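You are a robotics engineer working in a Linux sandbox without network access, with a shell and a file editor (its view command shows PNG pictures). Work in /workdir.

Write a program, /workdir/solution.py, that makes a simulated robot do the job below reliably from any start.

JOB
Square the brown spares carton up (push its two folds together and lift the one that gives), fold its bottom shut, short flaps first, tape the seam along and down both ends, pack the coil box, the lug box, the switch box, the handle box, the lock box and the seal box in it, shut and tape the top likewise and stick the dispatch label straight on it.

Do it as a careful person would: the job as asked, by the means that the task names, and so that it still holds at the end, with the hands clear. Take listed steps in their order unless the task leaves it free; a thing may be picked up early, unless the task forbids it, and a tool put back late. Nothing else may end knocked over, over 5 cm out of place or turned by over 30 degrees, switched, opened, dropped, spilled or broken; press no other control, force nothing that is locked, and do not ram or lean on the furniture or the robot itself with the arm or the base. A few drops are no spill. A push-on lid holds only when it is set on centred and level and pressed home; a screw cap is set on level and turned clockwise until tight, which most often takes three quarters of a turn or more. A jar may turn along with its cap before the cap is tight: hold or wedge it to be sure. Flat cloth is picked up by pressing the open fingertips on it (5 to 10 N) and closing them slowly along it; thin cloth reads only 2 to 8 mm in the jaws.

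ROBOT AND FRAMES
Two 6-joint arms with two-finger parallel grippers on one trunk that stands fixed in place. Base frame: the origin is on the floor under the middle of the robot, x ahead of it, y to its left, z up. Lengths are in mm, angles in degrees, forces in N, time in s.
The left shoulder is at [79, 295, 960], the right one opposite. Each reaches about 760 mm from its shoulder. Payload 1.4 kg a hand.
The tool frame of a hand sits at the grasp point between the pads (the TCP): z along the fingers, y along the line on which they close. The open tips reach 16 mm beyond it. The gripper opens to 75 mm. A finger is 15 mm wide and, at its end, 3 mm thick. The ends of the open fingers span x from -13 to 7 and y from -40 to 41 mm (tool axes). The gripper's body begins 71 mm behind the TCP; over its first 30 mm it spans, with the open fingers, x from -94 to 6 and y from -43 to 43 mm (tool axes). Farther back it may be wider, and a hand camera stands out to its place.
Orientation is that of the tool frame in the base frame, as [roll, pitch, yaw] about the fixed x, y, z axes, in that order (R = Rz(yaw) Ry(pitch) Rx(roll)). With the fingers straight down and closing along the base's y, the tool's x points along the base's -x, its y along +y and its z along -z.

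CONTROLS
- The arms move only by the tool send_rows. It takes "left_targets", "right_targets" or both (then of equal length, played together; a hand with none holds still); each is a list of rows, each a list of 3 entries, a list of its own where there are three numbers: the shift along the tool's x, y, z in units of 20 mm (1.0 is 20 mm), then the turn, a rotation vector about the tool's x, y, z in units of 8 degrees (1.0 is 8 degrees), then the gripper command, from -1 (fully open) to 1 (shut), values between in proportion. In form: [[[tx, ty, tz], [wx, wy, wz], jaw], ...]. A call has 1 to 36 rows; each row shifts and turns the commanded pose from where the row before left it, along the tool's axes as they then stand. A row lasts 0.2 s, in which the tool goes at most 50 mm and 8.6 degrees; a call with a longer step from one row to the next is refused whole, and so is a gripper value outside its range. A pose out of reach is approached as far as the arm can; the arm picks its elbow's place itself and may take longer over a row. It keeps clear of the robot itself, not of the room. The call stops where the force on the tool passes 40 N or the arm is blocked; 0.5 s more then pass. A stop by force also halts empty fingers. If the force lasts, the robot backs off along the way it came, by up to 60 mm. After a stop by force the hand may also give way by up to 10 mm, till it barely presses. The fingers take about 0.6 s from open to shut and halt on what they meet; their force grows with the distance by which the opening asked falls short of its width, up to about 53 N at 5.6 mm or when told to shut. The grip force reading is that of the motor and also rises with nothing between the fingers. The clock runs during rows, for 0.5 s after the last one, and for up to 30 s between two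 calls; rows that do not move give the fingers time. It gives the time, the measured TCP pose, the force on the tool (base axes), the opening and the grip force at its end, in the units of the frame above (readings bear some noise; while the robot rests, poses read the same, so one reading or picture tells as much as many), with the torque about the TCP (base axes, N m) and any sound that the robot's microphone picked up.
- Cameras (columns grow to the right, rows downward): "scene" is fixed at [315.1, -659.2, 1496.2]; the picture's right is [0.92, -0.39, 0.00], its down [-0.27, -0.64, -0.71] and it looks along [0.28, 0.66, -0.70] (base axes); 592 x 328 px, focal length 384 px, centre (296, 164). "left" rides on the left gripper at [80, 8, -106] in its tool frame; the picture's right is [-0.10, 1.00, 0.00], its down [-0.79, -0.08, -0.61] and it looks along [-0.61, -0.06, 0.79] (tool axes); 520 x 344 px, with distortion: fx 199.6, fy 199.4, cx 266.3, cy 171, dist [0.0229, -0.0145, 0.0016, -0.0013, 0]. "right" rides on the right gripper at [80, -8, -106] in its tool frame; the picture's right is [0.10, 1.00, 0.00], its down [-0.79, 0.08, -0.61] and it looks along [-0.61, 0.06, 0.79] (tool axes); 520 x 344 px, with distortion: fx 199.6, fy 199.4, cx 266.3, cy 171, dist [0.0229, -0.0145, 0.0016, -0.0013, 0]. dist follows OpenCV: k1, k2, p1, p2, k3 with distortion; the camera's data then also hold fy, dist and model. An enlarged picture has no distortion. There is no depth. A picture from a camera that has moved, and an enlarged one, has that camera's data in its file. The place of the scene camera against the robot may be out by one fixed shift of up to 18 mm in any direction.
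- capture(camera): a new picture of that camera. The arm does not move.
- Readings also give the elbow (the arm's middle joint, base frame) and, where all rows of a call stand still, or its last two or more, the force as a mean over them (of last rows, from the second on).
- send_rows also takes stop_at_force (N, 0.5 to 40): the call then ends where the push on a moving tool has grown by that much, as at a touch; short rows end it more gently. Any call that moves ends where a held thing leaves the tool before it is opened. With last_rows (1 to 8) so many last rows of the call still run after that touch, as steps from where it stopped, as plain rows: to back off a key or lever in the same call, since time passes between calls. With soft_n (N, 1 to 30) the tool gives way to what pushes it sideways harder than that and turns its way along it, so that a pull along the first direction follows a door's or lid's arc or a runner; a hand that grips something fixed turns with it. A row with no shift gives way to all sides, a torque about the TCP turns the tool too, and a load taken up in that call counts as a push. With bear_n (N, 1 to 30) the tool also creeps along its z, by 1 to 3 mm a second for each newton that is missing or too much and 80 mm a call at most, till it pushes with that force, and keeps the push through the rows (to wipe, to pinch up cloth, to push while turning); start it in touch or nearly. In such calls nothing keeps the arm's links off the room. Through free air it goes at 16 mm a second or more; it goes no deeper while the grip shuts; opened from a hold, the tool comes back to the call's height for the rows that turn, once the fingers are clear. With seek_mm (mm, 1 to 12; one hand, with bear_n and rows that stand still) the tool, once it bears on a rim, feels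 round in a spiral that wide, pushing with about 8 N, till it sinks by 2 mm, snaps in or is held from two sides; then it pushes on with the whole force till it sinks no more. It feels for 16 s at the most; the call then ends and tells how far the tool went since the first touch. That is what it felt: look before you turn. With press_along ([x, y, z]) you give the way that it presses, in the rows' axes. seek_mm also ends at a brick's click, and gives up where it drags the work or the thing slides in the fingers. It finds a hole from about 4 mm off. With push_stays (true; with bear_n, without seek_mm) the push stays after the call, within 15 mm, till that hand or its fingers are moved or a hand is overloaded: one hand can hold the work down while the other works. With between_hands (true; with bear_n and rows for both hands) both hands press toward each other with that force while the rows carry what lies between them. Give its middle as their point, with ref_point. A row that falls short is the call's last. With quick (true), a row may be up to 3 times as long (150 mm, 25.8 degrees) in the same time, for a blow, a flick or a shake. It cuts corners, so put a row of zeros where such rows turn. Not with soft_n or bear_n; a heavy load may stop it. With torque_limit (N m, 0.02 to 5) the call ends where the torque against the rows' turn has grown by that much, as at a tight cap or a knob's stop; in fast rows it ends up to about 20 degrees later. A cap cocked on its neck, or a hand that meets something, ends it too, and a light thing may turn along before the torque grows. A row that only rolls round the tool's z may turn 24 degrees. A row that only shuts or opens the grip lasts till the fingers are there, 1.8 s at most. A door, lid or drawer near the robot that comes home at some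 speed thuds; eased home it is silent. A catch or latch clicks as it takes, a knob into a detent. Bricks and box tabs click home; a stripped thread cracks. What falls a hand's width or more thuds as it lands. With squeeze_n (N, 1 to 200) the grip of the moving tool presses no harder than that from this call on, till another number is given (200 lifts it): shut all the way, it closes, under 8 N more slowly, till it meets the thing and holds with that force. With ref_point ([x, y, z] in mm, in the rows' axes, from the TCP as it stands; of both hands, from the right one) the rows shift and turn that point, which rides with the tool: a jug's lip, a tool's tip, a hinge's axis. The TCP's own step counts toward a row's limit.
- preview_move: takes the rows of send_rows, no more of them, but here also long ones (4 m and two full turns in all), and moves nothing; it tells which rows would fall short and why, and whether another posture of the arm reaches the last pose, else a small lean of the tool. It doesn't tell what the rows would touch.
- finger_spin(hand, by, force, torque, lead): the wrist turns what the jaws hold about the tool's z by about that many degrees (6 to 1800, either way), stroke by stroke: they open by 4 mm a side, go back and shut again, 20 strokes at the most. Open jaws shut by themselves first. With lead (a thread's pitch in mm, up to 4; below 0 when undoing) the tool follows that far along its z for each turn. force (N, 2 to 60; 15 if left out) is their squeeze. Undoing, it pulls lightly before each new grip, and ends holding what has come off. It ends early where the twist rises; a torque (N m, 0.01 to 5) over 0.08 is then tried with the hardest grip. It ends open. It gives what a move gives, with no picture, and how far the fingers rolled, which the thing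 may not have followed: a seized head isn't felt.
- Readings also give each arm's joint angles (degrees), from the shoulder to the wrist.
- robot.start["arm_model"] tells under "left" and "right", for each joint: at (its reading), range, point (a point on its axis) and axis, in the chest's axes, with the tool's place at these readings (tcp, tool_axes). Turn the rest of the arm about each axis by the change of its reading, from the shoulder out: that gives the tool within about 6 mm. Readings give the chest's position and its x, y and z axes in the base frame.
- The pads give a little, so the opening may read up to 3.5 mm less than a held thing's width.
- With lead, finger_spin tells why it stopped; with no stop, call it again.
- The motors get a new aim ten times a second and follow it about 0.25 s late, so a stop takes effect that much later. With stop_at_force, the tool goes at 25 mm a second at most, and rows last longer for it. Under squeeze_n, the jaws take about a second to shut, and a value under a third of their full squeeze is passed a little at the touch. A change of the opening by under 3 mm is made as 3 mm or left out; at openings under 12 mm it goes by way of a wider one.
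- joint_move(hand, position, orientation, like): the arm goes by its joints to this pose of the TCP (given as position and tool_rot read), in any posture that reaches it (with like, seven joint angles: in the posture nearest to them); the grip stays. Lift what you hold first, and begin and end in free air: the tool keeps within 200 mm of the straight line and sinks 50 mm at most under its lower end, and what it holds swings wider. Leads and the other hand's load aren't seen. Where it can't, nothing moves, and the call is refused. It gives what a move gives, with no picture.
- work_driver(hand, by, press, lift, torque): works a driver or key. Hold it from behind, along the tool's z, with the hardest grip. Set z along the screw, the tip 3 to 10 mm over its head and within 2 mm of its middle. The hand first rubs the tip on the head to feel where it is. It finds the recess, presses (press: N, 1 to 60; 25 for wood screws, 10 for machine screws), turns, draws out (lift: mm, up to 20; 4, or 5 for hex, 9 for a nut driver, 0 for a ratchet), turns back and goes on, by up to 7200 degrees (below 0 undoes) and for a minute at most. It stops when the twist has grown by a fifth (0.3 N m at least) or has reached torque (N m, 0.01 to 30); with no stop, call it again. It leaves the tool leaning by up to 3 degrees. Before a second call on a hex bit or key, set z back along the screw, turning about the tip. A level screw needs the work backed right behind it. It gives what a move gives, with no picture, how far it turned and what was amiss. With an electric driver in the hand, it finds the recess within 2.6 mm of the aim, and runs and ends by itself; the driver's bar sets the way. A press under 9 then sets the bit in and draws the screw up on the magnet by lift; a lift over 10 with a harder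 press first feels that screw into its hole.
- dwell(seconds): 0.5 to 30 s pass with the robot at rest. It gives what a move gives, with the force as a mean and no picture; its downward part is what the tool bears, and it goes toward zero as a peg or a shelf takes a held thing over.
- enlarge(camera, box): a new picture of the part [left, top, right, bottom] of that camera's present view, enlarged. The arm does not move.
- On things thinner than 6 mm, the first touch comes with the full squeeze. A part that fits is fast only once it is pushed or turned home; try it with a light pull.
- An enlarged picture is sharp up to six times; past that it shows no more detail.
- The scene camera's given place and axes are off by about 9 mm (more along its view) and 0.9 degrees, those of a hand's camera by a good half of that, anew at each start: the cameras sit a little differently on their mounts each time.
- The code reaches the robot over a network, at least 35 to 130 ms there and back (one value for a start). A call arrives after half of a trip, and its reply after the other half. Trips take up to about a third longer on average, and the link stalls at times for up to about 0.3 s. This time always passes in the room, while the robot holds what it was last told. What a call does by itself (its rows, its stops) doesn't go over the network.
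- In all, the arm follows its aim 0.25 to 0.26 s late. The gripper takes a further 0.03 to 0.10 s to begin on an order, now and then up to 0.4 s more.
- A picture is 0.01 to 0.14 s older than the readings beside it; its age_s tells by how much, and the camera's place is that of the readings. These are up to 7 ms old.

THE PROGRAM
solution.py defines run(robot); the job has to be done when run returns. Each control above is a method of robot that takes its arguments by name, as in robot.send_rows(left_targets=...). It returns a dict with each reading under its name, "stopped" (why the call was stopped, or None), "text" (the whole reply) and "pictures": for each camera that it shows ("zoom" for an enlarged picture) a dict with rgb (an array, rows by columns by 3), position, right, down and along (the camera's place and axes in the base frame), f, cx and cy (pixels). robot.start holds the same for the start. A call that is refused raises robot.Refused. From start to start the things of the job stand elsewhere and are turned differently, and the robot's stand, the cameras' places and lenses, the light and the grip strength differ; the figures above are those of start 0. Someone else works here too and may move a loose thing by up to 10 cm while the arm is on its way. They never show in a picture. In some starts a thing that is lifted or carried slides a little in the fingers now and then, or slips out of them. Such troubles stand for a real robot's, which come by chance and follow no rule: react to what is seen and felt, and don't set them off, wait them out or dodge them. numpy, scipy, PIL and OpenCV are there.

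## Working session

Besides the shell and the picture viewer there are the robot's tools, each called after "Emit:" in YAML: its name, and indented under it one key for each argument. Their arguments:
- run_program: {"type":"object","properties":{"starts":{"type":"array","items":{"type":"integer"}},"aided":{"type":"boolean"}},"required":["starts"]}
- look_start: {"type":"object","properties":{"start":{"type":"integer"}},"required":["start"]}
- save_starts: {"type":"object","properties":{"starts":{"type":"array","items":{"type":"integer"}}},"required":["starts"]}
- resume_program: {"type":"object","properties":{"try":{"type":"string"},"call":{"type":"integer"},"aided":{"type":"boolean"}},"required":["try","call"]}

Start 0 reads:
t: 0.0
left_position: [329.3, 218.9, 954.5]
left_tool_rot: [179.7, 0.1, 179.9]
left_ft_force: [0.0, -0.1, -0.8]
left_torque: [0.02, -0.02, 0.0]
left_finger_gap: 74.9
left_finger_force: 0.1
left_joint angles: [14.7, 11.4, 0.0, 97.8, 70.8, 90.3, 14.7]
left_elbow: [130.1, 281.9, 1219.0]
right_position: [314.2, -112.4, 955.8]
right_tool_rot: [179.4, 0.3, -179.8]
right_ft_force: [-0.1, 0.3, -0.5]
right_torque: [0.02, 0.01, 0.01]
right_finger_gap: 74.9
right_finger_force: 0.0
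right_joint angles: [32.1, 17.2, 0.0, 90.1, 72.1, 89.7, 31.8]
right_elbow: [142.9, -247.9, 1211.9]
chest position: [-0.0, 0.1, 960.1]
chest axes: [[1.0, -0.0002, 0.0], [0.0002, 1.0, 0.0], [0.0, 0.0, 1.0]]
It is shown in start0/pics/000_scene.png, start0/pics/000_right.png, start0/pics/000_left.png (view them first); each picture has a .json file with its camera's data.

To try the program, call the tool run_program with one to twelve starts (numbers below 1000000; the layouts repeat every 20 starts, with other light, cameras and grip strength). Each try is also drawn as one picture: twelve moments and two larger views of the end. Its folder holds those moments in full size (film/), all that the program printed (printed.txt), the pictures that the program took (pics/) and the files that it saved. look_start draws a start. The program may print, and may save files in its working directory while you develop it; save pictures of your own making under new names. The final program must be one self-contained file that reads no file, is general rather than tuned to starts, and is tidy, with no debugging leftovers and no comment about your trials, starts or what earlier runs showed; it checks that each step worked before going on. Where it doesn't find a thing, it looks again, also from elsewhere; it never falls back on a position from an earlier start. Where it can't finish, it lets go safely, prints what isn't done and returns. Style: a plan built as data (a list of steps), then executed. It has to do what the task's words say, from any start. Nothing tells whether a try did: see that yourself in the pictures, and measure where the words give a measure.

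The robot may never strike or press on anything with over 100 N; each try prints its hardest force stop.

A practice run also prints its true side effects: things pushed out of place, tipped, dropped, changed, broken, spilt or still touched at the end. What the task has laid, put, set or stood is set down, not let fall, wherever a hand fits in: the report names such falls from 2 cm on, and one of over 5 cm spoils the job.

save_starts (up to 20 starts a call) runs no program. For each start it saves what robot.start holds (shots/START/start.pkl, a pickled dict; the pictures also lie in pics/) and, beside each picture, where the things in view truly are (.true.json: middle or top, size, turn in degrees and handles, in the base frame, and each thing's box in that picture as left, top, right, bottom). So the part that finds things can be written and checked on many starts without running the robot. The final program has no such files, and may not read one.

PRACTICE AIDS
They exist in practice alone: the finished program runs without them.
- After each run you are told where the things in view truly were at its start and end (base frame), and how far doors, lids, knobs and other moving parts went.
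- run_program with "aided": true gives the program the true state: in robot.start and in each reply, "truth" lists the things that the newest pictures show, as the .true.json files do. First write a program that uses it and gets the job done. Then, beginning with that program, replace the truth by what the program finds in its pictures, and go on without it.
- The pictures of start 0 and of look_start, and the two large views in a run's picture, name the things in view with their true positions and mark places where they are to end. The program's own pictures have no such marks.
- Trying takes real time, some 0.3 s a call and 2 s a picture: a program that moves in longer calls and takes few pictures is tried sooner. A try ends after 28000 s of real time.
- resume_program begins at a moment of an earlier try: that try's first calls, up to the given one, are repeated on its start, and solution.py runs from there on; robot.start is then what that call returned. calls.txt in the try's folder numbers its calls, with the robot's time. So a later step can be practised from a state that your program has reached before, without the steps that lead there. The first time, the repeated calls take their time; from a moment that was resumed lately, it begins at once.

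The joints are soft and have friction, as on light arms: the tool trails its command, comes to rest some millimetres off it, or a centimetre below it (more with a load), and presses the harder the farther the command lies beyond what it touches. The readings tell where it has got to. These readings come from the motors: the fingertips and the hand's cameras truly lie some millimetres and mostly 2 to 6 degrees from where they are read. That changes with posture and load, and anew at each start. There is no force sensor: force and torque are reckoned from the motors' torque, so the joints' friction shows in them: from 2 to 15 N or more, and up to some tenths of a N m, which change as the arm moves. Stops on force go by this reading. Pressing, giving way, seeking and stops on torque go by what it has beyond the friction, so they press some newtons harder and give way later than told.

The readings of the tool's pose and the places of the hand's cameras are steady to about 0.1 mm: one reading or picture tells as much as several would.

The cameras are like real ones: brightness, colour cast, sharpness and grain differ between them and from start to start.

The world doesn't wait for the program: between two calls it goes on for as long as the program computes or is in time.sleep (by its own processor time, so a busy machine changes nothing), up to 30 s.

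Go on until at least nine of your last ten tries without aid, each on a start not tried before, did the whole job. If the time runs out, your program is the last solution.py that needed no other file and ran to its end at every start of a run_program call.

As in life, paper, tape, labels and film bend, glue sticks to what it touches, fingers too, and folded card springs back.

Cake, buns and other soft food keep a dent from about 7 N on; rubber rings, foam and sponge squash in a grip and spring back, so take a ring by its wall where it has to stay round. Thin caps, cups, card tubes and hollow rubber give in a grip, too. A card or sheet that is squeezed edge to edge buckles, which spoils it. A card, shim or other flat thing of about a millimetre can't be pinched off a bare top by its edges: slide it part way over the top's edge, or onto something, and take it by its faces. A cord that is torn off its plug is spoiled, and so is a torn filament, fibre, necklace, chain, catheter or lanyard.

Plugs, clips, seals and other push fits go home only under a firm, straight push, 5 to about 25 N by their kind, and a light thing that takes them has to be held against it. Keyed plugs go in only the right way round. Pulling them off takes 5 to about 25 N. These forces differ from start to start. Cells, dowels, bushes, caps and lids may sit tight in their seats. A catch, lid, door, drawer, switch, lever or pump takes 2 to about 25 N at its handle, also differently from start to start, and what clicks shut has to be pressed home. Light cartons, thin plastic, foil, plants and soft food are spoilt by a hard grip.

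```bash
cd /workdir; ls -laR . | head -50; cat start0/pics/*.json; nproc; free -g; python3 --version
```

```text
.:
total 16
drwxr-xr-x  4 agent agent 4096 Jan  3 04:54 .
drwxr-xr-x 22 root  root  4096 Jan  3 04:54 ..
drwxr-xr-x  2 agent agent 4096 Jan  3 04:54 pics
drwxr-xr-x  3 agent agent 4096 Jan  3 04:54 start0

./pics:
total 8
drwxr-xr-x 2 agent agent 4096 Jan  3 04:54 .
drwxr-xr-x 4 agent agent 4096 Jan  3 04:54 ..

./start0:
total 12
drwxr-xr-x 3 agent agent 4096 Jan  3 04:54 .
drwxr-xr-x 4 agent agent 4096 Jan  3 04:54 ..
drwxr-xr-x 2 agent agent 4096 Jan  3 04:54 pics

./start0/pics:
total 836
drwxr-xr-x 2 agent agent   4096 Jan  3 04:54 .
drwxr-xr-x 3 agent agent   4096 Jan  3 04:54 ..
-rw-r--r-- 1 agent agent    275 Jan  1  1970 000_left.json
-rw-r--r-- 1 agent agent 271603 Jan  1  1970 000_left.png
-rw-r--r-- 1 agent agent    274 Jan  1  1970 000_right.json
-rw-r--r-- 1 agent agent 232619 Jan  1  1970 000_right.png
-rw-r--r-- 1 agent agent    197 Jan  1  1970 000_scene.json
-rw-r--r-- 1 agent agent 326817 Jan  1  1970 000_scene.png
{"position": [249.3, 225.5, 1061.9], "right": [0.0991, 0.9951, 0.0036], "down": [0.787, -0.0806, 0.6117], "along": [0.6089, -0.0578, -0.7911], "f": 199.6, "cx": 266.3, "cy": 171.0, "fy": 199.4, "dist": [0.0229, -0.0145, 0.0016, -0.0013, 0], "model": "radial", "age_s": 0.033}{"position": [234.0, -121.7, 1061.1], "right": [-0.1017, 0.9948, 0.0083], "down": [0.784, 0.075, 0.6163], "along": [0.6124, 0.0692, -0.7875], "f": 199.6, "cx": 266.3, "cy": 171.0, "fy": 199.4, "dist": [0.0229, -0.0145, 0.0016, -0.0013, 0], "model": "radial", "age_s": 0.041}{"position": [315.1, -659.2, 1496.2], "right": [0.9198, -0.3923, 0.0], "down": [-0.2744, -0.6434, -0.7146], "along": [0.2803, 0.6574, -0.6995], "f": 384.2, "cx": 296.0, "cy": 164.0, "age_s":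 0.058}2
               total        used        free      shared  buff/cache   available
Mem:               3           0           3           0           0           3
Swap:              0           0           0
Python 3.13.15
```

View /workdir/start0/pics/000_scene.png

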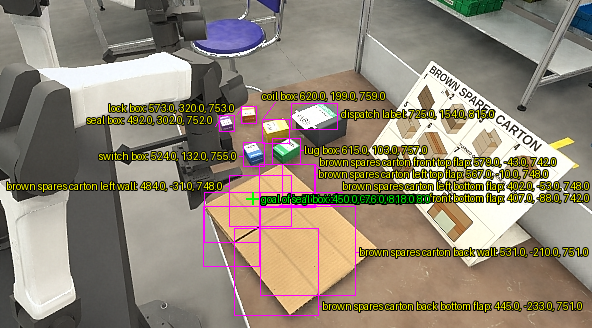

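View /workdir/start0/pics/000_left.png

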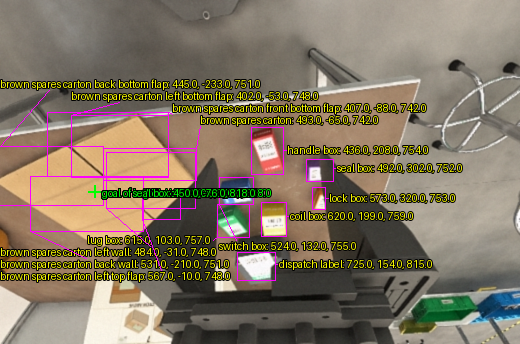

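View /workdir/start0/pics/000_right.png

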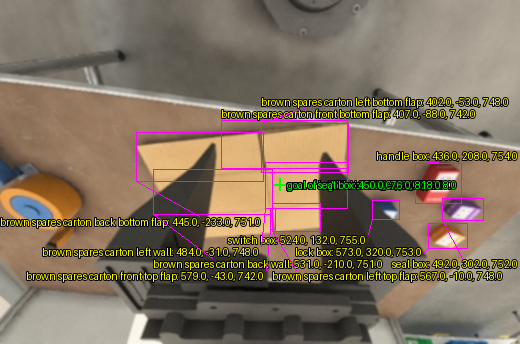

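Emit:
save_starts:
  starts: [0,1,2,3,4,5,6,7,8,9,10,11,12,13,14,15,16,17,18,19]

```text
shots/0: start.pkl, pics/000_scene.true.json, pics/000_right.true.json, pics/000_left.true.json
shots/1: start.pkl, pics/000_scene.true.json, pics/000_right.true.json, pics/000_left.true.json
shots/2: start.pkl, pics/000_scene.true.json, pics/000_right.true.json, pics/000_left.true.json
shots/3: start.pkl, pics/000_scene.true.json, pics/000_right.true.json, pics/000_left.true.json
shots/4: start.pkl, pics/000_scene.true.json, pics/000_right.true.json, pics/000_left.true.json
shots/5: start.pkl, pics/000_scene.true.json, pics/000_right.true.json, pics/000_left.true.json
shots/6: start.pkl, pics/000_scene.true.json, pics/000_right.true.json, pics/000_left.true.json
shots/7: start.pkl, pics/000_scene.true.json, pics/000_right.true.json, pics/000_left.true.json
shots/8: start.pkl, pics/000_scene.true.json, pics/000_right.true.json, pics/000_left.true.json
shots/9: start.pkl, pics/000_scene.true.json, pics/000_right.true.json, pics/000_left.true.json
shots/10: start.pkl, pics/000_scene.true.json, pics/000_right.true.json, pics/000_left.true.json
shots/11: start.pkl, pics/000_scene.true.json, pics/000_right.true.json, pics/000_left.true.json
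shots/12: start.pkl, pics/000_scene.true.json, pics/000_right.true.json, pics/000_left.true.json
shots/13: start.pkl, pics/000_scene.true.json, pics/000_right.true.json, pics/000_left.true.json
shots/14: start.pkl, pics/000_scene.true.json, pics/000_right.true.json, pics/000_left.true.json
shots/15: start.pkl, pics/000_scene.true.json, pics/000_right.true.json, pics/000_left.true.json
shots/16: start.pkl, pics/000_scene.true.json, pics/000_right.true.json, pics/000_left.true.json
shots/17: start.pkl, pics/000_scene.true.json, pics/000_right.true.json, pics/000_left.true.json
shots/18: start.pkl, pics/000_scene.true.json, pics/000_right.true.json, pics/000_left.true.json
shots/19: start.pkl, pics/000_scene.true.json, pics/000_right.true.json, pics/000_left.true.json
```

```bash
cd /workdir; ls -R shots/0; for f in shots/0/pics/*.true.json shots/0/*.true.json; do echo $f; cat $f; echo; done; pip list 2>/dev/null
```

```text
shots/0:
pics
start.pkl

shots/0/pics:
000_left.json
000_left.png
000_left.true.json
000_right.json
000_right.png
000_right.true.json
000_scene.json
000_scene.png
000_scene.true.json
shots/0/pics/000_left.true.json
{"time_s": 0.0, "things": [{"name": "brown spares carton", "centre": [493.0, -65.0, 742.0], "size": [220.0, 101.0, 4.0], "yaw": -75.0, "tilt": 0, "foot_top_z": [740.0, 743.0], "box": [103, 148, 196, 180]}, {"name": "coil box", "centre": [620.0, 199.0, 759.0], "size": [52.0, 70.0, 38.0], "yaw": -93.0, "tilt": 0, "foot_top_z": [740.0, 778.0], "box": [261, 202, 286, 236]}, {"name": "brown spares carton inside", "top": [450.0, -76.0, 818.0], "size": [208.0, 138.0], "yaw": -75.0}, {"name": "lug box", "centre": [615.0, 103.0, 757.0], "size": [46.0, 66.0, 34.0], "yaw": 108.0, "tilt": 0, "foot_top_z": [740.0, 774.0], "box": [217, 204, 249, 237]}, {"name":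 "switch box", "centre": [524.0, 132.0, 755.0], "size": [40.0, 58.0, 30.0], "yaw": -177.0, "tilt": 0, "foot_top_z": [740.0, 770.0], "box": [219, 177, 253, 204]}, {"name": "handle box", "centre": [436.0, 208.0, 754.0], "size": [36.0, 74.0, 28.0], "yaw": -80.0, "tilt": 0, "foot_top_z": [740.0, 768.0], "box": [251, 127, 283, 174]}, {"name": "lock box", "centre": [573.0, 320.0, 753.0], "size": [42.0, 50.0, 26.0], "yaw": -13.0, "tilt": 0, "foot_top_z": [740.0, 766.0], "box": [312, 187, 325, 209]}, {"name": "seal box", "centre": [492.0, 302.0, 752.0], "size": [34.0, 48.0, 24.0], "yaw": -3.0, "tilt": 0, "foot_top_z": [740.0, 764.0], "box": [306, 159, 333, 181]}, {"name": "dispatch label", "centre": [725.0, 154.0, 815.0], "size": [76.0, 114.0, 0.0], "yaw": -79.0, "tilt": 0, "foot_top_z": [814.0, 816.0], "box": [237, 252, 275, 280]}, {"name": "brown spares carton front bottom flap", "centre": [407.0, -88.0, 742.0], "handles": [[370.0, -61.0, 742.0]], "moves": "turns", "axis": [-0.25, 0.97, 0.0], "pivot": [444.0, -78.0, 742.0], "now": 0.0, "shut_open": [90.0, 0.0], "box": [47, 112, 168, 176]}, {"name": "brown spares carton left bottom flap", "centre": [402.0, -53.0, 748.0], "handles": [[379.0, -83.0, 749.0]], "moves": "turns", "axis": [0.25, -0.97, 0.03], "pivot": [439.0, -43.0, 748.0], "now": 0.0, "shut_open": [90.0, 0.0], "box": [71, 115, 168, 177]}, {"name": "brown spares carton back bottom flap", "centre": [445.0, -233.0, 751.0], "handles": [[425.0, -275.0, 751.0]], "moves": "turns", "axis": [0.25, -0.97, 0.0], "pivot": [482.0, -223.0, 751.0], "now": 0.0, "shut_open": [90.0, 0.0], "box": [-5, 146, 103, 205]}, {"name": "brown spares carton left wall", "centre": [484.0, -31.0, 748.0], "moves": "turns", "axis": [-0.97, -0.25, 0.0], "pivot": [503.0, -104.0, 749.0], "now": 2.0, "shut_open":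 [90.0, 0.0], "box": [106, 152, 195, 208]}, {"name": "brown spares carton back wall", "centre": [531.0, -210.0, 751.0], "moves": "turns", "axis": [-0.97, -0.25, 0.0], "pivot": [559.0, -317.0, 749.0], "now": 178.0, "shut_open": [90.0, 0.0], "box": [30, 176, 143, 231]}, {"name": "brown spares carton left top flap", "centre": [567.0, -10.0, 748.0], "handles": [[595.0, -2.0, 748.0]], "moves": "turns", "axis": [-0.25, 0.97, -0.03], "pivot": [530.0, -20.0, 748.0], "now": 0.0, "shut_open": [90.0, 0.0], "box": [142, 194, 180, 219]}, {"name": "brown spares carton front top flap", "centre": [579.0, -43.0, 742.0], "handles": [[608.0, -35.0, 742.0]], "moves": "turns", "axis": [0.25, -0.97, 0.0], "pivot": [542.0, -53.0, 742.0], "now": 0.0, "shut_open": [90.0, 0.0]}]}
shots/0/pics/000_right.true.json
{"time_s": 0.0, "things": [{"name": "brown spares carton", "centre": [493.0, -65.0, 742.0], "size": [220.0, 101.0, 4.0], "yaw": -75.0, "tilt": 0, "foot_top_z": [740.0, 743.0]}, {"name": "coil box", "centre": [620.0, 199.0, 759.0], "size": [52.0, 70.0, 38.0], "yaw": -93.0, "tilt": 0, "foot_top_z": [740.0, 778.0]}, {"name": "brown spares carton inside", "top": [450.0, -76.0, 818.0], "size": [208.0, 138.0], "yaw": -75.0}, {"name": "lug box", "centre": [615.0, 103.0, 757.0], "size": [46.0, 66.0, 34.0], "yaw": 108.0, "tilt": 0, "foot_top_z": [740.0, 774.0]}, {"name": "switch box", "centre": [524.0, 132.0, 755.0], "size": [40.0, 58.0, 30.0], "yaw": -177.0, "tilt": 0, "foot_top_z": [740.0, 770.0], "box": [372, 200, 399, 219]}, {"name": "handle box", "centre": [436.0, 208.0, 754.0], "size": [36.0, 74.0, 28.0], "yaw": -80.0, "tilt": 0, "foot_top_z": [740.0, 768.0], "box": [415, 163, 461, 203]}, {"name": "lock box", "centre": [573.0, 320.0, 753.0], "size": [42.0, 50.0, 26.0], "yaw": -13.0, "tilt":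 0, "foot_top_z": [740.0, 766.0], "box": [428, 223, 467, 248]}, {"name": "seal box", "centre": [492.0, 302.0, 752.0], "size": [34.0, 48.0, 24.0], "yaw": -3.0, "tilt": 0, "foot_top_z": [740.0, 764.0], "box": [442, 198, 483, 220]}, {"name": "dispatch label", "centre": [725.0, 154.0, 815.0], "size": [76.0, 114.0, 0.0], "yaw": -79.0, "tilt": 0, "foot_top_z": [814.0, 816.0]}, {"name": "brown spares carton front bottom flap", "centre": [407.0, -88.0, 742.0], "handles": [[370.0, -61.0, 742.0]], "moves": "turns", "axis": [-0.25, 0.97, 0.0], "pivot": [444.0, -78.0, 742.0], "now": 0.0, "shut_open": [90.0, 0.0], "box": [221, 120, 347, 168]}, {"name": "brown spares carton left bottom flap", "centre": [402.0, -53.0, 748.0], "handles": [[379.0, -83.0, 749.0]], "moves": "turns", "axis": [0.25, -0.97, 0.03], "pivot": [439.0, -43.0, 748.0], "now": 0.0, "shut_open": [90.0, 0.0], "box": [261, 123, 348, 172]}, {"name": "brown spares carton back bottom flap", "centre": [445.0, -233.0, 751.0], "handles": [[425.0, -275.0, 751.0]], "moves": "turns", "axis": [0.25, -0.97, 0.0], "pivot": [482.0, -223.0, 751.0], "now": 0.0, "shut_open": [90.0, 0.0], "box": [136, 132, 263, 181]}, {"name": "brown spares carton left wall", "centre": [484.0, -31.0, 748.0], "moves": "turns", "axis": [-0.97, -0.25, 0.0], "pivot": [503.0, -104.0, 749.0], "now": 2.0, "shut_open": [90.0, 0.0], "box": [265, 162, 347, 208]}, {"name": "brown spares carton back wall", "centre": [531.0, -210.0, 751.0], "moves": "turns", "axis": [-0.97, -0.25, 0.0], "pivot": [559.0, -317.0, 749.0], "now": 178.0, "shut_open": [90.0, 0.0], "box": [153, 169, 272, 214]}, {"name": "brown spares carton left top flap", "centre": [567.0, -10.0, 748.0], "handles": [[595.0, -2.0, 748.0]], "moves": "turns", "axis": [-0.25, 0.97, -0.03], "pivot": [530.0, -20.0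, 748.0], "now": 0.0, "shut_open": [90.0, 0.0], "box": [272, 203, 320, 231]}, {"name": "brown spares carton front top flap", "centre": [579.0, -43.0, 742.0], "handles": [[608.0, -35.0, 742.0]], "moves": "turns", "axis": [0.25, -0.97, 0.0], "pivot": [542.0, -53.0, 742.0], "now": 0.0, "shut_open": [90.0, 0.0], "box": [270, 208, 275, 229]}]}
shots/0/pics/000_scene.true.json
{"time_s": 0.0, "things": [{"name": "brown spares carton", "centre": [493.0, -65.0, 742.0], "size": [220.0, 101.0, 4.0], "yaw": -75.0, "tilt": 0, "foot_top_z": [740.0, 743.0]}, {"name": "coil box", "centre": [620.0, 199.0, 759.0], "size": [52.0, 70.0, 38.0], "yaw": -93.0, "tilt": 0, "foot_top_z": [740.0, 778.0], "box": [262, 119, 289, 143]}, {"name": "brown spares carton inside", "top": [450.0, -76.0, 818.0], "size": [208.0, 138.0], "yaw": -75.0}, {"name": "lug box", "centre": [615.0, 103.0, 757.0], "size": [46.0, 66.0, 34.0], "yaw": 108.0, "tilt": 0, "foot_top_z": [740.0, 774.0], "box": [272, 138, 300, 164]}, {"name": "switch box", "centre": [524.0, 132.0, 755.0], "size": [40.0, 58.0, 30.0], "yaw": -177.0, "tilt": 0, "foot_top_z": [740.0, 770.0], "box": [243, 142, 264, 166]}, {"name": "handle box", "centre": [436.0, 208.0, 754.0], "size": [36.0, 74.0, 28.0], "yaw": -80.0, "tilt": 0, "foot_top_z": [740.0, 768.0]}, {"name": "lock box", "centre": [573.0, 320.0, 753.0], "size": [42.0, 50.0, 26.0], "yaw": -13.0, "tilt": 0, "foot_top_z": [740.0, 766.0], "box": [241, 106, 256, 123]}, {"name": "seal box", "centre": [492.0, 302.0, 752.0], "size": [34.0, 48.0, 24.0], "yaw": -3.0, "tilt": 0, "foot_top_z": [740.0, 764.0], "box": [219, 115, 234, 131]}, {"name": "dispatch label", "centre": [725.0, 154.0, 815.0], "size": [76.0, 114.0, 0.0], "yaw": -79.0, "tilt": 0, "foot_top_z": [814.0, 816.0], "box": [291, 103, 337,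 129]}, {"name": "brown spares carton front bottom flap", "centre": [407.0, -88.0, 742.0], "handles": [[370.0, -61.0, 742.0]], "moves": "turns", "axis": [-0.25, 0.97, 0.0], "pivot": [444.0, -78.0, 742.0], "now": 0.0, "shut_open": [90.0, 0.0], "box": [203, 206, 259, 266]}, {"name": "brown spares carton left bottom flap", "centre": [402.0, -53.0, 748.0], "handles": [[379.0, -83.0, 749.0]], "moves": "turns", "axis": [0.25, -0.97, 0.03], "pivot": [439.0, -43.0, 748.0], "now": 0.0, "shut_open": [90.0, 0.0], "box": [204, 192, 260, 242]}, {"name": "brown spares carton back bottom flap", "centre": [445.0, -233.0, 751.0], "handles": [[425.0, -275.0, 751.0]], "moves": "turns", "axis": [0.25, -0.97, 0.0], "pivot": [482.0, -223.0, 751.0], "now": 0.0, "shut_open": [90.0, 0.0], "box": [234, 228, 318, 315]}, {"name": "brown spares carton left wall", "centre": [484.0, -31.0, 748.0], "moves": "turns", "axis": [-0.97, -0.25, 0.0], "pivot": [503.0, -104.0, 749.0], "now": 2.0, "shut_open": [90.0, 0.0], "box": [229, 175, 291, 226]}, {"name": "brown spares carton back wall", "centre": [531.0, -210.0, 751.0], "moves": "turns", "axis": [-0.97, -0.25, 0.0], "pivot": [559.0, -317.0, 749.0], "now": 178.0, "shut_open": [90.0, 0.0], "box": [260, 206, 355, 295]}, {"name": "brown spares carton left top flap", "centre": [567.0, -10.0, 748.0], "handles": [[595.0, -2.0, 748.0]], "moves": "turns", "axis": [-0.25, 0.97, -0.03], "pivot": [530.0, -20.0, 748.0], "now": 0.0, "shut_open": [90.0, 0.0], "box": [259, 164, 314, 207]}, {"name": "brown spares carton front top flap", "centre": [579.0, -43.0, 742.0], "handles": [[608.0, -35.0, 742.0]], "moves": "turns", "axis": [0.25, -0.97, 0.0], "pivot": [542.0, -53.0, 742.0], "now": 0.0, "shut_open": [90.0, 0.0], "box": [282, 164, 315, 207]}]}
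shots/0/*.true.json
cat: 'shots/0/*.true.json': No such file or directory
```

```bash
cd /workdir; python3 -c "
import pickle,json
s=pickle.load(open('shots/0/start.pkl','rb'))
for k,v in s.items():
    if k=='pictures':
        for c,p in v.items(): print(c,{a:(b if a!='rgb' else b.shape) for a,b in p.items()})
    else: print(k,':',v)
"
python3 -c "
import numpy,scipy,cv2,PIL;print(numpy.__version__,scipy.__version__,cv2.__version__,PIL.__version__)"
python3 -c "import matplotlib" ; python3 -c "import mujoco"; which gcc g++
python3 - <<'E'
import cv2,numpy as np
ims=[cv2.imread(f'/workdir/shots/{i}/pics/000_scene.png') for i in range(20)]
cv2.imwrite('/workdir/pics/all_a.png',np.vstack([np.hstack(ims[r*3:r*3+3]) for r in range(3)]))
cv2.imwrite('/workdir/pics/all_b.png',np.vstack([np.hstack((ims+ims)[9+r*3:9+r*3+3]) for r in range(4)]))
E
```

```text
stopped : None
text : t: 0.0
left_position: [329.3, 218.9, 954.5]
left_tool_rot: [179.7, 0.1, 179.9]
left_ft_force: [0.0, -0.1, -0.8]
left_torque: [0.02, -0.02, 0.0]
left_finger_gap: 74.9
left_finger_force: 0.1
left_joint angles: [14.7, 11.4, 0.0, 97.8, 70.8, 90.3, 14.7]
left_elbow: [130.1, 281.9, 1219.0]
right_position: [314.2, -112.4, 955.8]
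right_tool_rot: [179.4, 0.3, -179.8]
right_ft_force: [-0.1, 0.3, -0.5]
right_torque: [0.02, 0.01, 0.01]
right_finger_gap: 74.9
right_finger_force: 0.0
right_joint angles: [32.1, 17.2, 0.0, 90.1, 72.1, 89.7, 31.8]
right_elbow: [142.9, -247.9, 1211.9]
chest position: [-0.0, 0.1, 960.1]
chest axes: [[1.0, -0.0002, 0.0], [0.0002, 1.0, 0.0], [0.0, 0.0, 1.0]]
t : 0.0
left_position : [329.3, 218.9, 954.5]
left_tool_rot : [179.7, 0.1, 179.9]
left_ft_force : [0.0, -0.1, -0.8]
left_torque : [0.02, -0.02, 0.0]
left_finger_gap : 74.9
left_finger_force : 0.1
left_joint angles : [14.7, 11.4, 0.0, 97.8, 70.8, 90.3, 14.7]
left_elbow : [130.1, 281.9, 1219.0]
right_position : [314.2, -112.4, 955.8]
right_tool_rot : [179.4, 0.3, -179.8]
right_ft_force : [-0.1, 0.3, -0.5]
right_torque : [0.02, 0.01, 0.01]
right_finger_gap : 74.9
right_finger_force : 0.0
right_joint angles : [32.1, 17.2, 0.0, 90.1, 72.1, 89.7, 31.8]
right_elbow : [142.9, -247.9, 1211.9]
chest position : [-0.0, 0.1, 960.1]
chest axes : [[1.0, -0.0002, 0.0], [0.0002, 1.0, 0.0], [0.0, 0.0, 1.0]]
scene {'position': array([ 315.1, -659.2, 1496.2]), 'right': array([ 0.9198, -0.3923,  0.    ]), 'down': array([-0.2744, -0.6434, -0.7146]), 'along': array([ 0.2803,  0.6574, -0.6995]), 'f': 384.2, 'cx': 296.0, 'cy': 164.0, 'age_s': 0.058, 'rgb': (328, 592, 3)}
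right {'position': array([ 234. , -121.7, 1061.1]), 'right': array([-0.1017,  0.9948,  0.0083]), 'down': array([0.784 , 0.075 , 0.6163]), 'along': array([ 0.6124,  0.0692, -0.7875]), 'f': 199.6, 'cx': 266.3, 'cy': 171.0, 'fy': 199.4, 'dist': array([ 0.0229, -0.0145,  0.0016, -0.0013,  0.    ]), 'model': 'radial', 'age_s': 0.041, 'rgb': (344, 520, 3)}
left {'position': array([ 249.3,  225.5, 1061.9]), 'right': array([0.0991, 0.9951, 0.0036]), 'down': array([ 0.787 , -0.0806,  0.6117]), 'along': array([ 0.6089, -0.0578, -0.7911]), 'f': 199.6, 'cx': 266.3, 'cy': 171.0, 'fy': 199.4, 'dist': array([ 0.0229, -0.0145,  0.0016, -0.0013,  0.    ]), 'model': 'radial', 'age_s': 0.033, 'rgb': (344, 520, 3)}
arm_model : {'left': {'at': [14.72, 11.42, 0.0, 97.78, 70.8, 90.31, 14.67], 'range': [[-148.0, 173.0], [-88.0, 118.0], [0.0, 0.0], [2.0, 175.0], [-88.0, 88.0], [2.0, 178.0], [-118.0, 118.0]], 'point': [[60.0, 300.0, -40.9], [79.3, 294.9, 0.0], [79.3, 294.9, 0.0], [129.9, 281.6, 258.8], [372.8, 217.8, 234.8], [411.0, 207.8, 160.8], [372.8, 218.0, 125.5]], 'axis': [[0.0, 0.0, -1.0], [0.2541, 0.9672, 0.0], [0.0, 0.0, 0.0], [0.2541, 0.9672, 0.0], [0.2541, 0.9672, 0.0], [0.9672, -0.2541, 0.0], [-0.0014, -0.0053, 1.0]], 'slides': [False, False, False, False, False, False, False], 'tcp': [329.0, 218.8, -5.5], 'tool_axes': [[-1.0, 0.0009, -0.0014], [0.0009, 1.0, 0.0053], [0.0014, 0.0053, -1.0]]}, 'right': {'at': [32.07, 17.25, 0.0, 90.09, 72.06, 89.68, 31.81], 'range': [[-148.0, 173.0], [-88.0, 118.0], [0.0, 0.0], [2.0, 175.0], [-88.0, 88.0], [2.0, 178.0], [-118.0, 118.0]], 'point': [[60.0, -300.0, -40.9], [76.9, -289.4, 0.0], [76.9, -289.4, 0.0], [143.3, -247.8, 252.1], [356.6, -114.1, 236.4], [390.7, -92.8, 162.8], [357.5, -113.4, 127.1]], 'axis': [[0.0, 0.0, 1.0], [-0.531, 0.8474, 0.0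], [0.0, 0.0, 0.0], [-0.531, 0.8474, 0.0], [-0.531, 0.8474, 0.0], [-0.8473, -0.531, -0.0105], [0.0059, 0.0103, -0.9999]], 'slides': [False, False, False, False, False, False, False], 'tcp': [314.2, -112.2, -4.2], 'tool_axes': [[-1.0, -0.0045, -0.006], [-0.0046, 0.9999, 0.0103], [0.0059, 0.0103, -0.9999]]}}
2.3.5 1.16.1 4.12.0 12.3.0Traceback (most recent call last):
  File "<string>", line 1, in <module>
    import matplotlib
ModuleNotFoundError: No module named 'matplotlib'
which: no gcc in (/usr/local/sbin:/usr/local/bin:/usr/sbin:/usr/bin:/sbin:/bin)
which: no g++ in (/usr/local/sbin:/usr/local/bin:/usr/sbin:/usr/bin:/sbin:/bin)
```

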